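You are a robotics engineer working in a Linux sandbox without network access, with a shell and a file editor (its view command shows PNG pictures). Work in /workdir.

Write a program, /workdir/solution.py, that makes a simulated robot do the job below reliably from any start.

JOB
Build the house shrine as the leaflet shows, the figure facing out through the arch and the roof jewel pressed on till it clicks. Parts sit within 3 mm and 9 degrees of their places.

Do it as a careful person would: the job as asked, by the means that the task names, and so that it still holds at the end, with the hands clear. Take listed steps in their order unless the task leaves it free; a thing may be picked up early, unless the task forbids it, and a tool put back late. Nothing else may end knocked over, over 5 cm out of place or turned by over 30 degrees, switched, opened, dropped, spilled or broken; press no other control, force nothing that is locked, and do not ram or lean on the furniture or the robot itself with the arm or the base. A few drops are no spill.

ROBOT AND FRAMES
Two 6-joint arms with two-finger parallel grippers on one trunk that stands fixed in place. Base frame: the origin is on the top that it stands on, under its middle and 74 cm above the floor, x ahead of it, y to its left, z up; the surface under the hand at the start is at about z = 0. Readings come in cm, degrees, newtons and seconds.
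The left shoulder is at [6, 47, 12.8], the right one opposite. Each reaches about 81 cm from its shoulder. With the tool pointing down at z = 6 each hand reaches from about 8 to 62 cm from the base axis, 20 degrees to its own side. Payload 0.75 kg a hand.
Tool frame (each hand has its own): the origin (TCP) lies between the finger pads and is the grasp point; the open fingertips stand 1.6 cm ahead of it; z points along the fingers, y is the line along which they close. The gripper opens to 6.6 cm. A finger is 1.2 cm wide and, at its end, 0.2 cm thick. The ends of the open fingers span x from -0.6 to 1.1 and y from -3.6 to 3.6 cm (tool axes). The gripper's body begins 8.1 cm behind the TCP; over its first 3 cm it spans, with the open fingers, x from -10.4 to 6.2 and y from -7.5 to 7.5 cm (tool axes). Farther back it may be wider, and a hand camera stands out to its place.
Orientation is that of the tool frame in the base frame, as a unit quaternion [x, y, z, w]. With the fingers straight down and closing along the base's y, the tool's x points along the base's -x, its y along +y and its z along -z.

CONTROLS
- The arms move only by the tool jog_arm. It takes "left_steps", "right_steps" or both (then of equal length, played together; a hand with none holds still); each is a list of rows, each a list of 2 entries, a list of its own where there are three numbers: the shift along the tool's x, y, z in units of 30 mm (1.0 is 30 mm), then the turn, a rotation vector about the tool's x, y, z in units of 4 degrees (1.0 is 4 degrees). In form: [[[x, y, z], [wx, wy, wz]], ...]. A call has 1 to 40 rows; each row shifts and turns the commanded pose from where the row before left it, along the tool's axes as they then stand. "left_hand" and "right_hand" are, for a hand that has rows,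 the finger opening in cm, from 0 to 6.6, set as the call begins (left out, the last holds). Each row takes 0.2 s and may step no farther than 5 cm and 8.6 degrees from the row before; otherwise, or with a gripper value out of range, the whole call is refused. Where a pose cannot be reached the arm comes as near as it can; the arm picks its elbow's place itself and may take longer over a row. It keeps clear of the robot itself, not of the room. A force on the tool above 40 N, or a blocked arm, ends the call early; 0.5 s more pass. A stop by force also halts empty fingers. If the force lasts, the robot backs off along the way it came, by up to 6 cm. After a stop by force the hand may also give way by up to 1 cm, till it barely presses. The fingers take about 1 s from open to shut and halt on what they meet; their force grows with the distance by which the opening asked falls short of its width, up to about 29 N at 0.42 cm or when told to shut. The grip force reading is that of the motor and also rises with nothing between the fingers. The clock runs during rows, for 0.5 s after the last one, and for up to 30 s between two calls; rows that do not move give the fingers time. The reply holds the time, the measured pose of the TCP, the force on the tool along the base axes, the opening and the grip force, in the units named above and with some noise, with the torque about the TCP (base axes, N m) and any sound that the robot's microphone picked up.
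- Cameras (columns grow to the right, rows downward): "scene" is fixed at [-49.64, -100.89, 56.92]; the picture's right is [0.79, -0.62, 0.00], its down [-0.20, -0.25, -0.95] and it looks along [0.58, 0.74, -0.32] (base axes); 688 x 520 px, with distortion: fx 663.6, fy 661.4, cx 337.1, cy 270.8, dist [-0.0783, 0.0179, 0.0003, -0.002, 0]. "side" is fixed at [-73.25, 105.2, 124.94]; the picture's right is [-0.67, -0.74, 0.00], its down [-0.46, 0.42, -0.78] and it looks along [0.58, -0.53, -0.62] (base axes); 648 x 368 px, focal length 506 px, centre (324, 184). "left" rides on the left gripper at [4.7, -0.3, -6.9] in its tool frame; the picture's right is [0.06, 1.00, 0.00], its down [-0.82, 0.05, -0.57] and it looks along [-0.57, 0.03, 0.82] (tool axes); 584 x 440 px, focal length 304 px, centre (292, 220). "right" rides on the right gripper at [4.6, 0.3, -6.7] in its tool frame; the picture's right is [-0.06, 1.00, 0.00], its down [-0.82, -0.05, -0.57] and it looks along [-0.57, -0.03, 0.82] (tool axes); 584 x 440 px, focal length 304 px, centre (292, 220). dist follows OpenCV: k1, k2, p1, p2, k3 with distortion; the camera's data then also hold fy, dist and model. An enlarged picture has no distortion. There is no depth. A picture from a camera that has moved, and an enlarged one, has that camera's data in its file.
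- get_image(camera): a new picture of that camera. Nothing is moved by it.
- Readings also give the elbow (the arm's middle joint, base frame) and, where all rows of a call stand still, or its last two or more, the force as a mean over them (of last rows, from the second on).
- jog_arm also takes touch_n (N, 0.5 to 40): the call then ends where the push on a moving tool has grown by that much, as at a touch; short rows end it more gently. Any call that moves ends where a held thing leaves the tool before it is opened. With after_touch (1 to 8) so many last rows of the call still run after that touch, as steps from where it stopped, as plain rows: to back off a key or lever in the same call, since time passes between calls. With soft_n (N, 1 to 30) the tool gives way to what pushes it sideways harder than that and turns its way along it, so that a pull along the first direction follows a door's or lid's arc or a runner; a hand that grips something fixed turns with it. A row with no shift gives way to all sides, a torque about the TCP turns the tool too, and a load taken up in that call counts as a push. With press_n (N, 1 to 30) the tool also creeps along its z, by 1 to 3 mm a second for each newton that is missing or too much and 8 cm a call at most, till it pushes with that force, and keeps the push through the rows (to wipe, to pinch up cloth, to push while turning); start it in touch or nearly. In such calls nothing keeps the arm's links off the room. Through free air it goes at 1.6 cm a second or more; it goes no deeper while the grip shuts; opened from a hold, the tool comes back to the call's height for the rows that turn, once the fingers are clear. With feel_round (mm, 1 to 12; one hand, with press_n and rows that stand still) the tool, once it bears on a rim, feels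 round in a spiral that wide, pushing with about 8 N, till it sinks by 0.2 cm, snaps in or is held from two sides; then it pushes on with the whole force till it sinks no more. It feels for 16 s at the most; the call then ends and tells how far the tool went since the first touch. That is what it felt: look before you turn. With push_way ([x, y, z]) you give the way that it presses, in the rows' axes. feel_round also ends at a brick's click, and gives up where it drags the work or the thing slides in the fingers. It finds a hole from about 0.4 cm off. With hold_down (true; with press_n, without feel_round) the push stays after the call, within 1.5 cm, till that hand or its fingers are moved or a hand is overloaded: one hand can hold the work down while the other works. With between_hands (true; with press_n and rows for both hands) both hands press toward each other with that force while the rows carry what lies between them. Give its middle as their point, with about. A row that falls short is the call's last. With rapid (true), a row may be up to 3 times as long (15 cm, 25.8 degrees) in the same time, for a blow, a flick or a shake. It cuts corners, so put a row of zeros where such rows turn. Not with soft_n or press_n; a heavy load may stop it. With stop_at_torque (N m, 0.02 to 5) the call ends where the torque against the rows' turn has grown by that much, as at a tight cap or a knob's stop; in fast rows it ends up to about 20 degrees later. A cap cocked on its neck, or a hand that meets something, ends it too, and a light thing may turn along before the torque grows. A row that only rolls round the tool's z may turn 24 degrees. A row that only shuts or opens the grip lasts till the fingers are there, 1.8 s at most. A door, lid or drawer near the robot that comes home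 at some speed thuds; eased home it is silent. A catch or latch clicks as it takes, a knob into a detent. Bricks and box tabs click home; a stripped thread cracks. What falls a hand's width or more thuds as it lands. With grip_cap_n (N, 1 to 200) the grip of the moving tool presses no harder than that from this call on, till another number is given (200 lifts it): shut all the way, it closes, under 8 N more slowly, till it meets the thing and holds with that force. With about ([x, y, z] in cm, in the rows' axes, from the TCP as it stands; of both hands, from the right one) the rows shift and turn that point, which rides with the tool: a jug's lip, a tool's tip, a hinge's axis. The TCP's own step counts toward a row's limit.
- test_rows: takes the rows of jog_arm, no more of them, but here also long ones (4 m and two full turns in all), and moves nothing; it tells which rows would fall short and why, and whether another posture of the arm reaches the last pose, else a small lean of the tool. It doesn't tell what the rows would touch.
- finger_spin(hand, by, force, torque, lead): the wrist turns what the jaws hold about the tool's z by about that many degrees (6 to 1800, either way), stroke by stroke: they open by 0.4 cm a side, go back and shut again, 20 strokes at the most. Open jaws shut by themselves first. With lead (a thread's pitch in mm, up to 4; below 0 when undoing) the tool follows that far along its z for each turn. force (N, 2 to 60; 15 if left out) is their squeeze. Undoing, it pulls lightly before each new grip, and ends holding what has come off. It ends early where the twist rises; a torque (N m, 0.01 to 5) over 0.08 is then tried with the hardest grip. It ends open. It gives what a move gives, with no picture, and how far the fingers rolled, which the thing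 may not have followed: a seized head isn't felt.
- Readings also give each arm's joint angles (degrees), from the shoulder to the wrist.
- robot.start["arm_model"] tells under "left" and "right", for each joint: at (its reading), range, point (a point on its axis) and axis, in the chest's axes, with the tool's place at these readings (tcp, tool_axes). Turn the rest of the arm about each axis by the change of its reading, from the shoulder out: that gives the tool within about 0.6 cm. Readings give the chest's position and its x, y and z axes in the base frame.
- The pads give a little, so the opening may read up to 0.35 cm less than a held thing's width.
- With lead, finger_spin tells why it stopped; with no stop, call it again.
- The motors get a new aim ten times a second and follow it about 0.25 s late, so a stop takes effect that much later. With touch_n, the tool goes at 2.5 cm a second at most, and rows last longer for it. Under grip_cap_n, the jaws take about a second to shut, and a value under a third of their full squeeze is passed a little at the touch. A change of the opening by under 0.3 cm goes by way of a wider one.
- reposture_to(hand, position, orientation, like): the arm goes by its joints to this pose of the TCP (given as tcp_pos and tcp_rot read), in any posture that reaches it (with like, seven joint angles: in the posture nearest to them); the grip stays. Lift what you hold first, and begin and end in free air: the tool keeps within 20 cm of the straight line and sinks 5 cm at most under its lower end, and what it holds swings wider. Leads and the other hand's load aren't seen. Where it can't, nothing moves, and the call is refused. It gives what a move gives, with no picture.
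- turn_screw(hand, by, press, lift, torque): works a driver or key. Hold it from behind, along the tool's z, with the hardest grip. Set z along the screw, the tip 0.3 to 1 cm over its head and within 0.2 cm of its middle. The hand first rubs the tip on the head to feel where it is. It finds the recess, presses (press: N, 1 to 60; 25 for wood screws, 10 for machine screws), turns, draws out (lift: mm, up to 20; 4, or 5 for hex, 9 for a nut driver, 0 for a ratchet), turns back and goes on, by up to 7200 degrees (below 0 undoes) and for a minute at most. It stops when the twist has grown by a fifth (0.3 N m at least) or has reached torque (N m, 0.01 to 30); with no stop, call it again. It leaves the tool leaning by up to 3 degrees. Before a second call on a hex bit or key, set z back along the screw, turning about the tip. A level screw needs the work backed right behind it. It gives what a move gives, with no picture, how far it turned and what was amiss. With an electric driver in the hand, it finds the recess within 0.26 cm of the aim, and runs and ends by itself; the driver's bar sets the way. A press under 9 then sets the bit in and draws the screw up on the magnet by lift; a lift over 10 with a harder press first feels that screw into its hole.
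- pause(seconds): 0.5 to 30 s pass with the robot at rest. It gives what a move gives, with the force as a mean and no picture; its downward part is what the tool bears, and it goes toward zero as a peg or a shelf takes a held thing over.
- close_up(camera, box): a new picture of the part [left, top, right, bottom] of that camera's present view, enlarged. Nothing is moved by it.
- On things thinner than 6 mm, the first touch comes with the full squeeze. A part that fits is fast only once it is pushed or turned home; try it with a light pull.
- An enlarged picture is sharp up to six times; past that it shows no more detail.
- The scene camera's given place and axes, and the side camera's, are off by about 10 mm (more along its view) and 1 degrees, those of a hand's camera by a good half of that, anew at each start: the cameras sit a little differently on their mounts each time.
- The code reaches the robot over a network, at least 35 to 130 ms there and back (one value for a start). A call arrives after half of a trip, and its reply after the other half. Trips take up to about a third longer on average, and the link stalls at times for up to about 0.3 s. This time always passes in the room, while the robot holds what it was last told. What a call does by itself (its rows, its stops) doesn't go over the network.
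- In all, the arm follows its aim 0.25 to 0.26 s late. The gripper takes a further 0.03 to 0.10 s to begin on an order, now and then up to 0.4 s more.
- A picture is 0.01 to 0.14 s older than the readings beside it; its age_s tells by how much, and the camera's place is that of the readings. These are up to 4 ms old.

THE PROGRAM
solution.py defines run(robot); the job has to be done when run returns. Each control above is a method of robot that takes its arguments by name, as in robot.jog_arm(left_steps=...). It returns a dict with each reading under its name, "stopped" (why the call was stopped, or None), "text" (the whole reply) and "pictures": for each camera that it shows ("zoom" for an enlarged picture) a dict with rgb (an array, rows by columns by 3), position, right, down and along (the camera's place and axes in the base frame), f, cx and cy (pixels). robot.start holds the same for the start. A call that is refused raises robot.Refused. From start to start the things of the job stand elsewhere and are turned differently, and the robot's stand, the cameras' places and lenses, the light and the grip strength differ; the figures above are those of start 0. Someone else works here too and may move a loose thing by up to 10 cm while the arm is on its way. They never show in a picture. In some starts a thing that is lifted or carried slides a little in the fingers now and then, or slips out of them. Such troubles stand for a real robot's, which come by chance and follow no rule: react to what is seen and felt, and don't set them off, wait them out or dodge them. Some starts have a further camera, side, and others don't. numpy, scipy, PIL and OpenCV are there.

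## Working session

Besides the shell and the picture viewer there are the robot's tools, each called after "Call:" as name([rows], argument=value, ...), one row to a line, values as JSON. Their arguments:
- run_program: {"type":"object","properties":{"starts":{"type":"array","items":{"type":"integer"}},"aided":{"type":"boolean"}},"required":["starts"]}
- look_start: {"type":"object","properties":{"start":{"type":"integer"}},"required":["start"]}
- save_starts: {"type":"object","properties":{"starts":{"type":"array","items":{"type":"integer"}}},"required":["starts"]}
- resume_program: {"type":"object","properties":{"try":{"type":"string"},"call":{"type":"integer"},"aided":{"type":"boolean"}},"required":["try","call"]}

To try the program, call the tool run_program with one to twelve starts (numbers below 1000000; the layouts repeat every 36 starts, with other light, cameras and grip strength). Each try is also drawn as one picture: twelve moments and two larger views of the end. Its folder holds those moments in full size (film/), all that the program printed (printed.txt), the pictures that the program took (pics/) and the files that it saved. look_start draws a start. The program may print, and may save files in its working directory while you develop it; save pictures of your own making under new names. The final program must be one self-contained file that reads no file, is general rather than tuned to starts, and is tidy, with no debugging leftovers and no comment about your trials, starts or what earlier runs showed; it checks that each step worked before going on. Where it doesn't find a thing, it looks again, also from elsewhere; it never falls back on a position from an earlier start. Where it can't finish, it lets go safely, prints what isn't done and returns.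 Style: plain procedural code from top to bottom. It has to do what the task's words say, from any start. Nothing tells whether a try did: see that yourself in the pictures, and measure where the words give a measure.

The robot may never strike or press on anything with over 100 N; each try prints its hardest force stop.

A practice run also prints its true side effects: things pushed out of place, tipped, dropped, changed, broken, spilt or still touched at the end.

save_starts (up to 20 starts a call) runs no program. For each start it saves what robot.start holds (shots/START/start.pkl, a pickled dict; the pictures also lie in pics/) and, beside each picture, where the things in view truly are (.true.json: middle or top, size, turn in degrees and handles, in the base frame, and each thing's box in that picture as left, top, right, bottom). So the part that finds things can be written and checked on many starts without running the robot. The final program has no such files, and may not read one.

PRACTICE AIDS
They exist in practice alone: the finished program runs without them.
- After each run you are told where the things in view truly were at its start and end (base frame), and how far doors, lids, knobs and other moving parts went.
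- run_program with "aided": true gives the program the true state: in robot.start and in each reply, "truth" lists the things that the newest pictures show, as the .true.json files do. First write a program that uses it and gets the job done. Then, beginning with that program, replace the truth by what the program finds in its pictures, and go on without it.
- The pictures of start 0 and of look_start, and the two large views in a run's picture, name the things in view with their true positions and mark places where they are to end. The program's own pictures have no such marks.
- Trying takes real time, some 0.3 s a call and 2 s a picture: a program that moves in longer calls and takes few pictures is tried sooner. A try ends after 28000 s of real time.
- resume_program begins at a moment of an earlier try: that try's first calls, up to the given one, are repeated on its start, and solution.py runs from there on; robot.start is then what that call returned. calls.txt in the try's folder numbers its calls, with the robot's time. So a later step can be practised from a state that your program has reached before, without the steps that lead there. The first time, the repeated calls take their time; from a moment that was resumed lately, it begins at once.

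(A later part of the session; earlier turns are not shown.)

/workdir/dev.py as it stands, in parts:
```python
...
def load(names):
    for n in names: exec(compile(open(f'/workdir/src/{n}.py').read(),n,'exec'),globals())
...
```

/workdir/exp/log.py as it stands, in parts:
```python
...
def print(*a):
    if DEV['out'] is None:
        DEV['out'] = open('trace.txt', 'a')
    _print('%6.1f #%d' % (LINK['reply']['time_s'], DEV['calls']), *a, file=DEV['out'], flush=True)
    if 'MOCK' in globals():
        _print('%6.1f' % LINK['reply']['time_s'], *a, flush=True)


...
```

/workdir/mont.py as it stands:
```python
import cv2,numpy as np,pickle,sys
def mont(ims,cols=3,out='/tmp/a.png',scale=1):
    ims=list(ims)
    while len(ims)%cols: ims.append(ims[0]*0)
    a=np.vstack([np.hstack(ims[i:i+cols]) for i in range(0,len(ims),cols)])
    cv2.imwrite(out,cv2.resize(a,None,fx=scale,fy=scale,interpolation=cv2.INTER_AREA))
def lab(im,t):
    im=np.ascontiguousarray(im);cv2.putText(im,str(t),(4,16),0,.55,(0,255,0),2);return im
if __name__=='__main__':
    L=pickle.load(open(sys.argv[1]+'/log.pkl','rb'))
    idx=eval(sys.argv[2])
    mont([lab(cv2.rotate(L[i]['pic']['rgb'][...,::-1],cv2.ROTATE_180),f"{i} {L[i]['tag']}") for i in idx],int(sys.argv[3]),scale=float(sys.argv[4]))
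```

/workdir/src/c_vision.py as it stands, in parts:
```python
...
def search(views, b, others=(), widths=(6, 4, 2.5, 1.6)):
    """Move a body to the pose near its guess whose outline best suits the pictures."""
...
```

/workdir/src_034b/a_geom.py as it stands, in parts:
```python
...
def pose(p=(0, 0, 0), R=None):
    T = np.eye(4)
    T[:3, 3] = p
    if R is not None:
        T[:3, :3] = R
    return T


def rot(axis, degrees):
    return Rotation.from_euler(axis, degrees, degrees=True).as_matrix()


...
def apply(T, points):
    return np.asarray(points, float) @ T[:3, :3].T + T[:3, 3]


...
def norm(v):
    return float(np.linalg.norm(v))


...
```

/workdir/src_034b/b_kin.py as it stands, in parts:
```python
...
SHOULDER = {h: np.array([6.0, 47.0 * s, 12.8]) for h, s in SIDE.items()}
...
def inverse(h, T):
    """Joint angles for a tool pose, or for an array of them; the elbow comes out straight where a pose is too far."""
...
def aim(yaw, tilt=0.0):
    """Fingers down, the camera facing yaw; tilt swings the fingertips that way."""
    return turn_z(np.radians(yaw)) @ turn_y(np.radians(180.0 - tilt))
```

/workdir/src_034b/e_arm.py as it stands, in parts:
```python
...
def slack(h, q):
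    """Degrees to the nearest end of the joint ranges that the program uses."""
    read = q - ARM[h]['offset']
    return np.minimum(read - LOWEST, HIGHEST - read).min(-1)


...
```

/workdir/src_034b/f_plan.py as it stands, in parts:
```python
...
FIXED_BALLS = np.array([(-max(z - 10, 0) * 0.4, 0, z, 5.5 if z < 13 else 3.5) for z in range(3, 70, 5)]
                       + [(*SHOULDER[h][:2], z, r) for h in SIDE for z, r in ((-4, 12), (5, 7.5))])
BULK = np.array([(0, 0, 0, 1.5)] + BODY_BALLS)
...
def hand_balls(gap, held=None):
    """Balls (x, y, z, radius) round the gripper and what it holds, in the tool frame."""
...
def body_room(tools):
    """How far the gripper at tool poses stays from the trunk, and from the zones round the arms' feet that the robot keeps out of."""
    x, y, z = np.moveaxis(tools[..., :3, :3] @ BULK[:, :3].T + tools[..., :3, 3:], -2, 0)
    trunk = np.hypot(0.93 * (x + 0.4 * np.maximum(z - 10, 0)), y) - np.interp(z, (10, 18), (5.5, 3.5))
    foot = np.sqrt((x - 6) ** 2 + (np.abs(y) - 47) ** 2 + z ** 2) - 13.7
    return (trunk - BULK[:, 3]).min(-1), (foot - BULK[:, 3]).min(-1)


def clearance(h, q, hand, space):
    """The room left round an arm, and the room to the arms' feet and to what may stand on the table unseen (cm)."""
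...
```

```bash
cd /workdir; cat exp/probe.py; cat dev.py | head -60; cat build.sh; cat exp/log.py
```

```text
def run(robot):
    import pickle
    connect(robot)
    out, h = [], 'right'
    for az, z, roll, tilt in product((20, 70), (2, 6, 10, 15, 21), (0, 45, 90, 135, 168), (0, 24, -18)):
        d = rot('z', az)[:, 0]
        poses = [ARM[h]['tool']] + [pose(SHOULDER[h] * (1, 1, 0) + d * r + (0, 0, z), aim(az + roll, tilt)) for r in np.arange(29, 9.4, -0.5)]
        steps = [inv(a) @ b for a, b in zip(poses, poses[1:])]
        rows = [[(s[:3, 3] / 3).tolist(), (np.degrees(to_vec(s[:3, :3])) / 4).tolist()] for s in steps]
        try:
            text = robot.test_rows(right_steps=rows)['text']
        except robot.Refused as e:
            text = 'REFUSED ' + str(e)
        out.append((az, z, roll, tilt, poses[1:], text))
    pickle.dump(out, open('probe.pkl', 'wb'))
import pickle,glob,os,json
def load(names):
    for n in names: exec(compile(open(f'/workdir/src/{n}.py').read(),n,'exec'),globals())
load([os.path.basename(f)[:-3] for f in sorted(glob.glob('/workdir/src/*.py'))])
from mont import mont,lab
np.set_printoptions(precision=2,suppress=True,linewidth=170)
def white(im):
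    a=im[:200].reshape(-1,3).astype(np.float32);k=(a.max(1)-a.min(1)<.25*a.mean(1))&(a.mean(1)>60)&(a.mean(1)<200)
    return np.median(a[k],0) if k.sum()>500 else np.float32([125,122,116])
def mkview(p,hand=(),w=None):
    R=np.c_[p['right'],p['down'],p['along']];U,_,V=np.linalg.svd(R)
    return dict(T=pose(p['position'],U@V),f=p['f'],c=np.array([p['cx'],p['cy']]),img=p['rgb'],layers={},hand=list(hand),white=white(p['rgb']) if w is None else w)
def draw(view,model,T,others=(),im=None,col=(0,255,0),k=1,spacing=4):
    if im is None: im=cv2.resize(view['img'][...,::-1],None,fx=k,fy=k,interpolation=cv2.INTER_CUBIC)
    m=outline(view,model,T,list(others)+view['hand'],spacing)
    for u in project(view,apply(T,m['points']))*k-.5:
        if 0<=u[0]<im.shape[1]-1 and 0<=u[1]<im.shape[0]-1: im[int(round(u[1])),int(round(u[0]))]=col
    return im
def fit_dims(build,P,free,views,poses,reaches=(8,5,3,2.5,2),prior=None,others=None,sig=.5):
    "joint fit of dimensions and one pose per view"
    P=dict(P);P0=dict(P);poses=list(poses);G=list(poses);prior=spread(2,8) if prior is None else prior
    nf=len(free)
    for reach in reaches:
        M=build(P);dM=[build({**P,k:P[k]+1e-3}) for k in free]
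        n=nf+6*len(views);H=np.zeros((n,n));g=np.zeros(n);info=[]
        for i,k in enumerate(free): H[i,i]+=1/sig**2; g[i]+=(P0[k]-P[k])/sig**2
        for v,view in enumerate(views):
            T=poses[v];m=outline(view,M,T,view['hand']+(others(v,T) if others else []),4);tg,w=match(view,m,T,reach)
            pts=apply(T,m['points']);miss=np.sum((tg-project(view,pts))*m['across'],1)
            Jp=pixel_rates(view,pts,m['across'],T[:3,3])
            J=np.zeros((len(miss),n));J[:,nf+6*v:nf+6*v+6]=Jp
            for i,Mi in enumerate(dM):
                p=np.array([Mi[s[0]]['points'][s[1]]*(1-t)+Mi[s[0]]['points'][s[2]]*t for s,t in zip(m['source'],m['t'])])
                J[:,i]=np.sum(((p-m['points'])/1e-3)@T[:3,:3].T*Jp[:,:3],1)
            ww=w/(1+(miss/(.4*reach))**2)**2/4
            H+=J.T@(J*ww[:,None]);g+=J.T@(ww*miss)
            s=slice(nf+6*v,nf+6*v+6);H[s,s]+=prior;g[s]+=prior@between(T,G[v])
            info.append(round(float(np.mean(w*(abs(miss)<1.5))),2))
        x=np.linalg.solve(H,g)
        for i,k in enumerate(free): P[k]+=x[i]
        poses=[nudge(T,x[nf+6*v:nf+6*v+6]) for v,T in enumerate(poses)]
    sd=np.sqrt(np.diag(np.linalg.inv(H)))
    print({k:f'{P[k]:.3f}({sd[i]:.3f})' for i,k in enumerate(free)},info)
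    return P,poses
def pnp(view,obj,pix):
    K=np.array([[view['f'],0,view['c'][0]],[0,view['f'],view['c'][1]],[0,0,1]])
    ok,r,t=cv2.solvePnP(np.array(obj,float),np.array(pix,float),K,None,flags=cv2.SOLVEPNP_SQPNP)
    return view['T']@pose(t.ravel(),from_vec(r.ravel()))
def search2d(view,model,T,radius=40,others=()):
    m=outline(view,model,T,list(others)+view['hand']);at=project(view,apply(T,m['points']))
    off,raw=edge_strength(view,m,at,radius*1.45);raw=raw/(raw+.05)
    g=np.arange(-radius,radius+1,2.);S=np.stack(np.meshgrid(g,g),-1).reshape(-1,2)
    k=np.clip(np.round((S@m['across'].T-off[0])/(off[1]-off[0])).astype(int),0,len(off)-1)
    s=S[raw[np.arange(len(at)),k].mean(1).argmax()]
    c=apply(T,m['points']).mean(0);r=from_vec(np.cross(unit(c-view['T'][:3,3]),unit(rays(view,project(view,c)+s))))
    e=view['T'][:3,3];return pose(e-r@e,r)@T
def fit_dims2(build,P,free,groups,poses,prior,reaches=(8,5,3,2.5,2),sig=.5,guess=None,others=None):
    "groups: list of lists of views sharing one pose; build(P,view)"
    P=dict(P);P0=dict(P);poses=list(poses);G=list(guess or poses);nf=len(free)
    for reach in reaches:
#!/bin/bash
cd /workdir; cat src/*.py $@ > solution.py; python -m py_compile solution.py && wc -l solution.py


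# ---- development logging (not part of the final program)
import os, resource, pickle, time, traceback, zlib
np.set_printoptions(precision=2, suppress=True, linewidth=200)
DEV = dict(calls=0, n=0, out=None)
DEG = np.array([1, 1, 1, 57.296, 57.296, 57.296])
_print = print


def print(*a):
    if DEV['out'] is None:
        DEV['out'] = open('trace.txt', 'a')
    _print('%6.1f #%d' % (LINK['reply']['time_s'], DEV['calls']), *a, file=DEV['out'], flush=True)
    if 'MOCK' in globals():
        _print('%6.1f' % LINK['reply']['time_s'], *a, flush=True)


class Counted:
    def __init__(s, robot):
        s.r, s.start, s.Refused = robot, robot.start, robot.Refused

    def __getattr__(s, k):
        def f(**a):
            r = getattr(s.r, k)(**a)
            DEV['calls'] += 1
            extra = [l for l in r['text'].split('\n') if not l.startswith(('left_', 'right_', 'chest', 'time_s'))]
            if k == 'jog_arm' and (r['stopped'] or any('sound' in l or 'hear' in l or 'click' in l or 'thud' in l for l in extra)):
                print('   !!', (r['stopped'] or '')[:90], [l for l in extra if 'heard' in l])
                DEV['score'] += '!' if r['stopped'] else '~'
            if k == 'jog_arm' and 'out of reach' in r['text']:
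                print('   ?? short', [l[:200] for l in extra if 'out of reach' in l], [np.round(ARM[h]['q']) for h in SIDE])
                DEV['score'] += '?'
            return r
        return f


def slim(v):
    return {k: (cv2.imencode('.jpg', x, [1, 93, cv2.IMWRITE_JPEG_SAMPLING_FACTOR, cv2.IMWRITE_JPEG_SAMPLING_FACTOR_444])[1] if k == 'img' else x)
            for k, x in v.items() if k not in ('layers', 'hand')}


def state():
    return dict(ARM=ARM, SHOULDER=SHOULDER, THINGS=THINGS, STORED=STORED, ROOM=ROOM, SEEN=SEEN, LOST=LOST, calls=DEV['calls'])


def checkpoint(tag):
    pickle.dump(state(), open('state_%s.pkl' % tag.replace(' ', ''), 'wb'))
    if 'MOCK' in globals():
        pickle.dump(MOCK.__dict__, open('mock_%s.pkl' % tag.replace(' ', ''), 'wb'))
    print('CHECKPOINT', tag, 'cpu %.0f' % time.process_time())


def load_state(path):
    S = pickle.load(open(path, 'rb'))
    for h in SIDE:
        ARM[h].update(S['ARM'][h])
        SHOULDER[h][:] = S['SHOULDER'][h]
    for k in ('THINGS', 'STORED', 'ROOM', 'SEEN', 'LOST'):
        globals()[k].clear()
        globals()[k].update(S[k])
    DEV['calls'] = S['calls']


def record(kind, **data):
    DEV['n'] += 1
    os.makedirs('rec', exist_ok=True)
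    pickle.dump(dict(data, kind=kind), open('rec/%03d_%s_%s.pkl' % (DEV['n'], kind, data.get('name', '').replace(' ', '')), 'wb'))
    return DEV['n']


def wrapped(name):
    def put_in(f):
        inner = globals()[name]
        globals()[name] = lambda *a, **k: f(inner, *a, **k)
    return put_in


def miss_of(h, goal):
    point, tool = ARM[h]['stance']['point'], ARM[h]['tool']
    R = THINGS['base'][:3, :3] if 'base' in THINGS else np.eye(3)
    return np.r_[(apply(tool, point) - apply(goal, point)) @ R, np.degrees(between(goal, tool)[3:]) @ R]


@wrapped('gauge')
def _(inner, name, views, guess, doubt, held, least, yaws=(0,)):
    before, vs, seen = pickle.dumps(state()), [dict(slim(v), hands=[T for _, T in v['hand']]) for v in views], {}
    old = globals()['fit']

    def spy(views, bodies, *a):
        C = old(views, bodies, *a)
        seen.update(part=bodies[0], C=C, views=views, bodies=bodies)
        return C
    globals()['fit'] = spy
    T = inner(name, views, guess, doubt, held, least, yaws)
    globals()['fit'] = old
    n = record('gauge', name=name, views=vs, guess=guess, doubt=doubt, yaws=yaws, held=held, least=least, state=before, T=T)
    part, marks = seen['part'], ''.join('+' if v.get('anchored') else '-' for v in views)
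    if len(seen['bodies']) > 1:
        B, seat = inv(THINGS['base']), seat_of(name)
        off = between(B @ seat, B @ nearest_turn(name, part['T'], seat)) * DEG
        tops = [apply(B @ THINGS[s], (0, 0, 13))[:2] - SEATS[s][:2, 3] for s in PANELS.get(name, [])]
        print('  gauge', n, name, marks, 'OK' if T is not None else 'LOW', '%.2f' % part['share'], np.round(part['counts'][:, 0] / np.maximum(part['counts'][:, 1], 1), 2),
              'moved', between(B @ guess, B @ part['T']) * DEG, 'off', off, 'sd', np.sqrt(np.diag(seen['C'])[:3]) * 10, *tops)
    else:
        print('  gauge', n, name, 'FAILED', marks)
    return T


@wrapped('examine')
def _(inner, name, T):
    before = pickle.dumps(state())
    old = globals()['recognise']

    def spy(views, *a):
        b = old(views, *a)
        print('  examined', name, np.round(b['T'][:3, 3], 2), round(yaw_of(b['T']), 1), len(views), 'share %.2f suits %.2f' % (b['share'], b['suits']))
        return b
    globals()['recognise'] = spy
    try:
        views, found = inner(name, T)
    finally:
        globals()['recognise'] = old
    record('examine', name=name, views=[slim(v) for v in views], guess=T, T=found, state=before)
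    return views, found


@wrapped('peaks')
def _(inner, cells, name, *a):
    score, T = inner(cells, name, *a)
    if a:
        print(name, 'peak %.2f' % score, T[:2, 3])
    return score, T


@wrapped('sight')
def _(inner, h, name):
    owner = owner_of(name)
    T, before, seen = THINGS[owner], pickle.dumps(state()), {}
    old = globals()['locate']

    def spy(views, *a):
        seen.update(view=slim(views[0]), found=old(views, *a))
        return seen['found']
    globals()['locate'] = spy
    there = inner(h, name)
    globals()['locate'] = old
    n = record('sight', name=name, h=h, views=[seen['view']], state=before, T=seen['found']['T'])
    print('  sight', n, name, h, there, 'share %.2f suits %.2f' % (seen['found']['share'], seen['found']['suits']), between(T, seen['found']['T']) * DEG)
    return there


@wrapped('poise')
def _(inner, h, goal, point, height):
    calls = DEV['calls']
    inner(h, goal, point, height)
    print('  poise', DEV['calls'] - calls, miss_of(h, goal), 'q', np.round(ARM[h]['q']))


@wrapped('sink')
def _(inner, h, goal, heights, *a, **k):
    height = inner(h, goal, heights, *a, **k)
    m = miss_of(h, goal)
    print('    sink %.2f: %.2f' % (heights[-1], height), m[[0, 1, 3, 4, 5]], 'fz', LINK['reply'][h + '_ft_force'][2])
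    return height


@wrapped('press')
def _(inner, h, force):
    before = apply(ARM[h]['tool'], ARM[h]['stance']['point'])
    inner(h, force)
    print('    press', force, apply(ARM[h]['tool'], ARM[h]['stance']['point']) - before, LINK['reply'][h + '_ft_force'], LINK['clicked'])


for _name in ('insert', 'feed_panel', 'confirm'):
    @wrapped(_name)
    def _(inner, *a, _name=_name):
        result = inner(*a)
        print('  >>', _name, result)
        DEV['score'] += dict(insert='.x', feed_panel=('', 'f'), confirm=('', 'C'))[_name][not result]
        return result


@wrapped('grasp')
def _(inner, name, target, rise):
    h = inner(name, target, rise)
    print('  grasped', name, h, 'gap', ARM[h]['gap'], LINK['reply'][h + '_gripper_force'], 'tilt %.0f' % (180 - lean_of(ARM[h]['tool'])))
    return h


@wrapped('right_post')
def _(inner, post):
    print('  righting', post, apply(STORED['base'][post], (0, 0, 13))[:2] - SEATS[post][:2, 3])
    DEV['score'] += 'R'
    inner(post)


@wrapped('building_site')
def _(inner):
    site, blockers = inner()
    print('site', THINGS['base'][:2, 3], round(yaw_of(THINGS['base'])), '->', site[:2, 3], round(yaw_of(site)), blockers)
    return site, blockers


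@wrapped('seat_part')
def _(inner, name):
    if DEV.get('parts') and kind_of(name) not in DEV['parts'] or name in STORED['base']:
        return
    if LINK['reply']['time_s'] > DEV['limit']:
        raise Trouble('time limit')
    print('=====', name)
    DEV['score'] += ' ' + name[:2]
    try:
        inner(name)
    except Exception:
        print(traceback.format_exc())
        raise
    checkpoint(name)
    if name == DEV.get('last'):
        raise Trouble('last part')


@wrapped('prepare_site')
def _(inner):
    if not STORED['base']:
        checkpoint('survey')
        inner()
        checkpoint('site')


@wrapped('connect')
def _(inner, robot):
    if DEV.get('resume'):
        LINK['robot'], LINK['reply'] = robot, robot.start
    else:
        inner(robot)


@wrapped('learn_arms')
def _(inner):
    if not DEV.get('resume'):
        return inner()
    load_state(DEV['resume'])
    take_in(LINK['robot'].start)
    return []


@wrapped('run')
def _(inner, robot):
    DEV.update(score='', limit=DEV.get('limit', 3000))
    tag = os.environ.get('FROM')
    if tag:
        MOCK.__dict__.update(pickle.load(open('mock_%s.pkl' % tag.replace(' ', ''), 'rb')))
        MOCK.cpu = 0
        MOCK.start.update(MOCK.reply())
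        DEV.update(resume='state_%s.pkl' % tag.replace(' ', ''), last=os.environ.get('TO'))
    inner(Counted(robot))
    _print('built', len(STORED['base']), LINK['clicked'], DEV['score'], 'cpu %.0f' % time.process_time(), 'MB', resource.getrusage(0).ru_maxrss // 1024)
```

```bash
cd /workdir; python - <<'E'
import pickle,re
d=pickle.load(open('runs/036_start0/probe.pkl','rb'))
print(len(d))
for e in d[:6]:
    print(e[:4], e[5][:600]); print('--')
E
```

```text
150
(20, 2, 0, 0) right hand would fall short: row 33, 34, 35, 36, 37, 38, 39, 40 (row 33: the arm would meet the robot's body; short by 0.6 cm and 0.0 degrees; no clear posture reaches the last pose from here)
--
(20, 2, 0, 24) right hand would fall short: row 19, 20, 21, 22, 23, 24, 25, 26, 27, 28, 29, 30, 31, 32, 33, 34, 35, 36, 37, 38, 39, 40 (row 19: the arm would meet the robot's body; short by 0.5 cm and 0.0 degrees; no clear posture reaches the last pose from here)
--
(20, 2, 0, -18) right hand would fall short: row 36, 37, 38, 39, 40 (row 36: the arm would meet the robot's body; short by 0.5 cm and 0.0 degrees; no clear posture reaches the last pose from here)
--
(20, 2, 45, 0) right hand would fall short: row 25, 26, 27, 28, 29, 30, 31, 32, 33, 34, 35, 36, 37, 38, 39, 40 (row 25: the arm would meet the robot's body; short by 0.4 cm and 0.0 degrees; no clear posture reaches the last pose from here)
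--
(20, 2, 45, 24) right hand would fall short: row 21, 22, 23, 24, 25, 26, 27, 28, 29, 30, 31, 32, 33, 34, 35, 36, 37, 38, 39, 40 (row 21: the arm would meet the robot's body; short by 0.7 cm and 0.0 degrees; no clear posture reaches the last pose from here)
--
(20, 2, 45, -18) right hand would fall short: row 28, 29, 30, 31, 32, 33, 34, 35, 36, 37, 38, 39, 40 (row 28: the arm would meet the robot's body; short by 0.6 cm and 0.0 degrees; no clear posture reaches the last pose from here)
--
```

```bash
cd /workdir; cat > t.py <<'E'
from dev import *
import re
d=pickle.load(open('runs/036_start0/probe.pkl','rb'))
out=[]
for az,z,roll,tilt,poses,text in d:
    m=re.search(r'\(row (\d+): ([^;]*); short by ([\d.]+)',text)
    if not m: out.append((az,z,roll,tilt,None,'free',0)); continue
    out.append((az,z,roll,tilt,int(m[1]),m[2],float(m[3])))
from collections import Counter
print(Counter(o[5] for o in out))
for (az,z,roll,tilt,row,why,short),e in zip(out,d):
    if az==20:
        if row is None: T=e[4][-1]
        else: T=e[4][max(row-2,0)]
        q=inverse('right',T)
        print(az,z,roll,tilt,row,why[-12:],short,'r=%.1f'%(29-.5*((row or 41)-1)+short),'foot %.1f'%body_room(T)[1], 'slack %.0f'%slack('right',q), 'clear', clearance('right',q,hand_balls(6.6),dict(frames=np.array([pose((0,0,500))]),sizes=np.zeros((1,4)),balls=FIXED_BALLS)) if 0 else '')
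E
python t.py
```

```text
Counter({"the arm would meet the robot's body": 63, 'joint 6 at its end (1 is at the shoulder)': 45, 'free': 42})
20 2 0 0 33 robot's body 0.6 r=13.6 foot -2.5 slack 5 clear 
20 2 0 24 19 robot's body 0.5 r=20.5 foot -0.8 slack 1 clear 
20 2 0 -18 36 robot's body 0.5 r=12.0 foot -3.0 slack 12 clear 
20 2 45 0 25 robot's body 0.4 r=17.4 foot 2.0 slack 12 clear 
20 2 45 24 21 robot's body 0.7 r=19.7 foot 0.9 slack 6 clear 
20 2 45 -18 28 robot's body 0.6 r=16.1 foot 0.9 slack 17 clear 
20 2 90 0 25 robot's body 0.5 r=17.5 foot 0.9 slack 12 clear 
20 2 90 24 25 robot's body 0.3 r=17.3 foot 0.8 slack 14 clear 
20 2 90 -18 25 robot's body 0.5 r=17.5 foot 0.8 slack 13 clear 
20 2 135 0 27 robot's body 0.6 r=16.6 foot 1.4 slack 10 clear 
20 2 135 24 32 robot's body 0.6 r=14.1 foot -1.1 slack 11 clear 
20 2 135 -18 24 robot's body 0.8 r=18.3 foot 0.1 slack 5 clear 
20 2 168 0 1 he shoulder) 3.6 r=32.6 foot 8.8 slack 3 clear 
20 2 168 24 1 he shoulder) 3.1 r=32.1 foot 13.9 slack -2 clear 
20 2 168 -18 1 he shoulder) 4.8 r=33.8 foot 4.3 slack 13 clear 
20 6 0 0 35 robot's body 0.5 r=12.5 foot -1.3 slack 9 clear 
20 6 0 24 30 robot's body 0.4 r=14.9 foot -2.2 slack -1 clear 
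20 6 0 -18 35 robot's body 0.6 r=12.6 foot -1.3 slack 17 clear 
20 6 45 0 28 robot's body 0.4 r=15.9 foot 1.9 slack 14 clear 
20 6 45 24 26 robot's body 0.8 r=17.3 foot 1.5 slack 6 clear 
20 6 45 -18 29 robot's body 0.4 r=15.4 foot 1.4 slack 20 clear 
20 6 90 0 27 robot's body 0.5 r=16.5 foot 2.4 slack 15 clear 
20 6 90 24 27 robot's body 0.4 r=16.4 foot 2.4 slack 16 clear 
20 6 90 -18 27 robot's body 0.7 r=16.7 foot 2.4 slack 15 clear 
20 6 135 0 30 robot's body 0.7 r=15.2 foot 1.0 slack 12 clear 
20 6 135 24 32 robot's body 0.4 r=13.9 foot 0.0 slack 14 clear 
20 6 135 -18 27 robot's body 0.7 r=16.7 foot 2.3 slack 8 clear 
20 6 168 0 1 he shoulder) 3.7 r=32.7 foot 11.2 slack 3 clear 
20 6 168 24 1 he shoulder) 2.8 r=31.8 foot 14.4 slack -1 clear 
20 6 168 -18 1 he shoulder) 4.4 r=33.4 foot 6.7 slack 12 clear 
20 10 0 0 38 robot's body 0.4 r=10.9 foot -0.3 slack 13 clear 
20 10 0 24 37 robot's body 0.4 r=11.4 foot 0.0 slack 4 clear 
20 10 0 -18 40 robot's body 0.8 r=10.3 foot -1.1 slack 18 clear 
20 10 45 0 35 robot's body 0.3 r=12.3 foot 0.8 slack 15 clear 
20 10 45 24 32 robot's body 0.3 r=13.8 foot 2.0 slack 9 clear 
20 10 45 -18 36 robot's body 0.6 r=12.1 foot 0.4 slack 19 clear 
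20 10 90 0 31 robot's body 0.6 r=14.6 foot 2.4 slack 17 clear 
20 10 90 24 30 robot's body 0.4 r=14.9 foot 2.8 slack 18 clear 
20 10 90 -18 31 robot's body 0.6 r=14.6 foot 2.4 slack 18 clear 
20 10 135 0 34 robot's body 0.5 r=13.0 foot 1.2 slack 15 clear 
20 10 135 24 34 robot's body 0.4 r=12.9 foot 1.2 slack 15 clear 
20 10 135 -18 35 robot's body 0.7 r=12.7 foot 0.8 slack 10 clear 
20 10 168 0 1 he shoulder) 3.5 r=32.5 foot 14.0 slack 3 clear 
20 10 168 24 1 he shoulder) 2.7 r=31.7 foot 15.5 slack -1 clear 
20 10 168 -18 1 he shoulder) 4.0 r=33.0 foot 9.5 slack 10 clear 
20 15 0 0 None free 0 r=9.0 foot 2.6 slack 21 clear 
20 15 0 24 None free 0 r=9.0 foot 2.6 slack 13 clear 
20 15 0 -18 None free 0 r=9.0 foot 2.6 slack 25 clear 
20 15 45 0 None free 0 r=9.0 foot 2.6 slack 21 clear 
20 15 45 24 None free 0 r=9.0 foot 2.6 slack 15 clear 
20 15 45 -18 None free 0 r=9.0 foot 2.6 slack 24 clear 
20 15 90 0 None free 0 r=9.0 foot 2.6 slack 21 clear 
20 15 90 24 None free 0 r=9.0 foot 2.6 slack 20 clear 
20 15 90 -18 None free 0 r=9.0 foot 2.6 slack 21 clear 
20 15 135 0 None free 0 r=9.0 foot 2.6 slack 21 clear 
20 15 135 24 None free 0 r=9.0 foot 2.6 slack 15 clear 
20 15 135 -18 None free 0 r=9.0 foot 2.6 slack 17 clear 
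20 15 168 0 1 he shoulder) 3.2 r=32.2 foot 17.4 slack 3 clear 
20 15 168 24 1 he shoulder) 2.5 r=31.5 foot 17.4 slack 0 clear 
20 15 168 -18 1 he shoulder) 3.7 r=32.7 foot 13.4 slack 9 clear 
20 21 0 0 None free 0 r=9.0 foot 7.8 slack 22 clear 
20 21 0 24 None free 0 r=9.0 foot 7.8 slack 24 clear 
20 21 0 -18 None free 0 r=9.0 foot 7.8 slack 14 clear 
20 21 45 0 None free 0 r=9.0 foot 7.8 slack 22 clear 
20 21 45 24 None free 0 r=9.0 foot 7.8 slack 17 clear 
20 21 45 -18 None free 0 r=9.0 foot 7.8 slack 15 clear 
20 21 90 0 None free 0 r=9.0 foot 7.8 slack 22 clear 
20 21 90 24 None free 0 r=9.0 foot 7.8 slack 14 clear 
20 21 90 -18 None free 0 r=9.0 foot 7.8 slack 17 clear 
20 21 135 0 None free 0 r=9.0 foot 7.8 slack 22 clear 
20 21 135 24 None free 0 r=9.0 foot 7.8 slack 12 clear 
20 21 135 -18 None free 0 r=9.0 foot 7.8 slack 21 clear 
20 21 168 0 1 he shoulder) 3.0 r=32.0 foot 20.6 slack 3 clear 
20 21 168 24 1 he shoulder) 2.8 r=31.8 foot 20.6 slack 1 clear 
20 21 168 -18 1 he shoulder) 3.3 r=32.3 foot 18.4 slack 7 clear 
```

```bash
cd /workdir; cat > t.py <<'E'
from dev import *
import re
d=pickle.load(open('runs/036_start0/probe.pkl','rb'))
res=[]
for az,z,roll,tilt,poses,text in d:
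    m=re.search(r'\(row (\d+): ([^;]*); short by ([\d.]+)',text)
    if m and 'meet' in m[2]:
        r=29-.5*(int(m[1])-1)+float(m[3])
        T=pose(SHOULDER['right']*(1,1,0)+rot('z',az)[:,0]*r+(0,0,z),aim(az+roll,tilt))
        P=apply(T,BULK[:,:3])
        a=(np.linalg.norm(P-(6,-47,0),axis=1)-BULK[:,3]).min(); b=(np.linalg.norm(P-(6,-47,12.8),axis=1)-BULK[:,3]).min()
        res.append((az,z,roll,tilt,round(a,1),round(b,1)))
for r in res:
    if r[4]>13.7: print(r)
E
python t.py
```

```text
(20, 2, 45, 0, np.float64(15.6), np.float64(11.7))
(20, 2, 45, 24, np.float64(14.7), np.float64(10.7))
(20, 2, 45, -18, np.float64(14.7), np.float64(12.9))
(20, 2, 90, 0, np.float64(14.6), np.float64(9.6))
(20, 2, 90, 24, np.float64(14.4), np.float64(10.2))
(20, 2, 90, -18, np.float64(14.5), np.float64(10.1))
(20, 2, 135, 0, np.float64(15.2), np.float64(9.1))
(20, 2, 135, -18, np.float64(14.0), np.float64(9.7))
(20, 6, 45, 0, np.float64(15.5), np.float64(10.7))
(20, 6, 45, 24, np.float64(15.4), np.float64(8.5))
(20, 6, 45, -18, np.float64(15.0), np.float64(12.3))
(20, 6, 90, 0, np.float64(16.1), np.float64(9.1))
(20, 6, 90, 24, np.float64(16.0), np.float64(9.5))
(20, 6, 90, -18, np.float64(16.2), np.float64(9.5))
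(20, 6, 135, 0, np.float64(14.8), np.float64(9.1))
(20, 6, 135, -18, np.float64(16.1), np.float64(8.7))
(20, 10, 45, 0, np.float64(14.4), np.float64(8.9))
(20, 10, 45, 24, np.float64(15.5), np.float64(7.2))
(20, 10, 45, -18, np.float64(14.2), np.float64(10.5))
(20, 10, 90, 0, np.float64(16.2), np.float64(9.2))
(20, 10, 90, 24, np.float64(16.4), np.float64(9.7))
(20, 10, 90, -18, np.float64(16.2), np.float64(9.3))
(20, 10, 135, 0, np.float64(14.9), np.float64(9.9))
(20, 10, 135, 24, np.float64(14.8), np.float64(11.7))
(20, 10, 135, -18, np.float64(14.7), np.float64(7.2))
(70, 2, 45, 0, np.float64(14.5), np.float64(10.4))
(70, 2, 45, 24, np.float64(13.8), np.float64(9.4))
(70, 2, 90, 0, np.float64(14.1), np.float64(8.9))
(70, 2, 90, 24, np.float64(14.7), np.float64(10.7))
(70, 2, 90, -18, np.float64(14.6), np.float64(10.2))
(70, 6, 45, 0, np.float64(14.7), np.float64(9.9))
(70, 6, 45, 24, np.float64(14.8), np.float64(7.7))
(70, 6, 45, -18, np.float64(14.1), np.float64(11.3))
(70, 6, 90, 0, np.float64(15.5), np.float64(8.5))
(70, 6, 90, 24, np.float64(15.9), np.float64(9.4))
(70, 6, 90, -18, np.float64(15.4), np.float64(8.7))
(70, 10, 45, 0, np.float64(15.0), np.float64(9.6))
(70, 10, 45, 24, np.float64(14.9), np.float64(6.6))
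(70, 10, 45, -18, np.float64(15.2), np.float64(11.6))
(70, 10, 90, 0, np.float64(15.5), np.float64(8.6))
(70, 10, 90, 24, np.float64(15.6), np.float64(8.9))
(70, 10, 90, -18, np.float64(15.4), np.float64(8.6))
```

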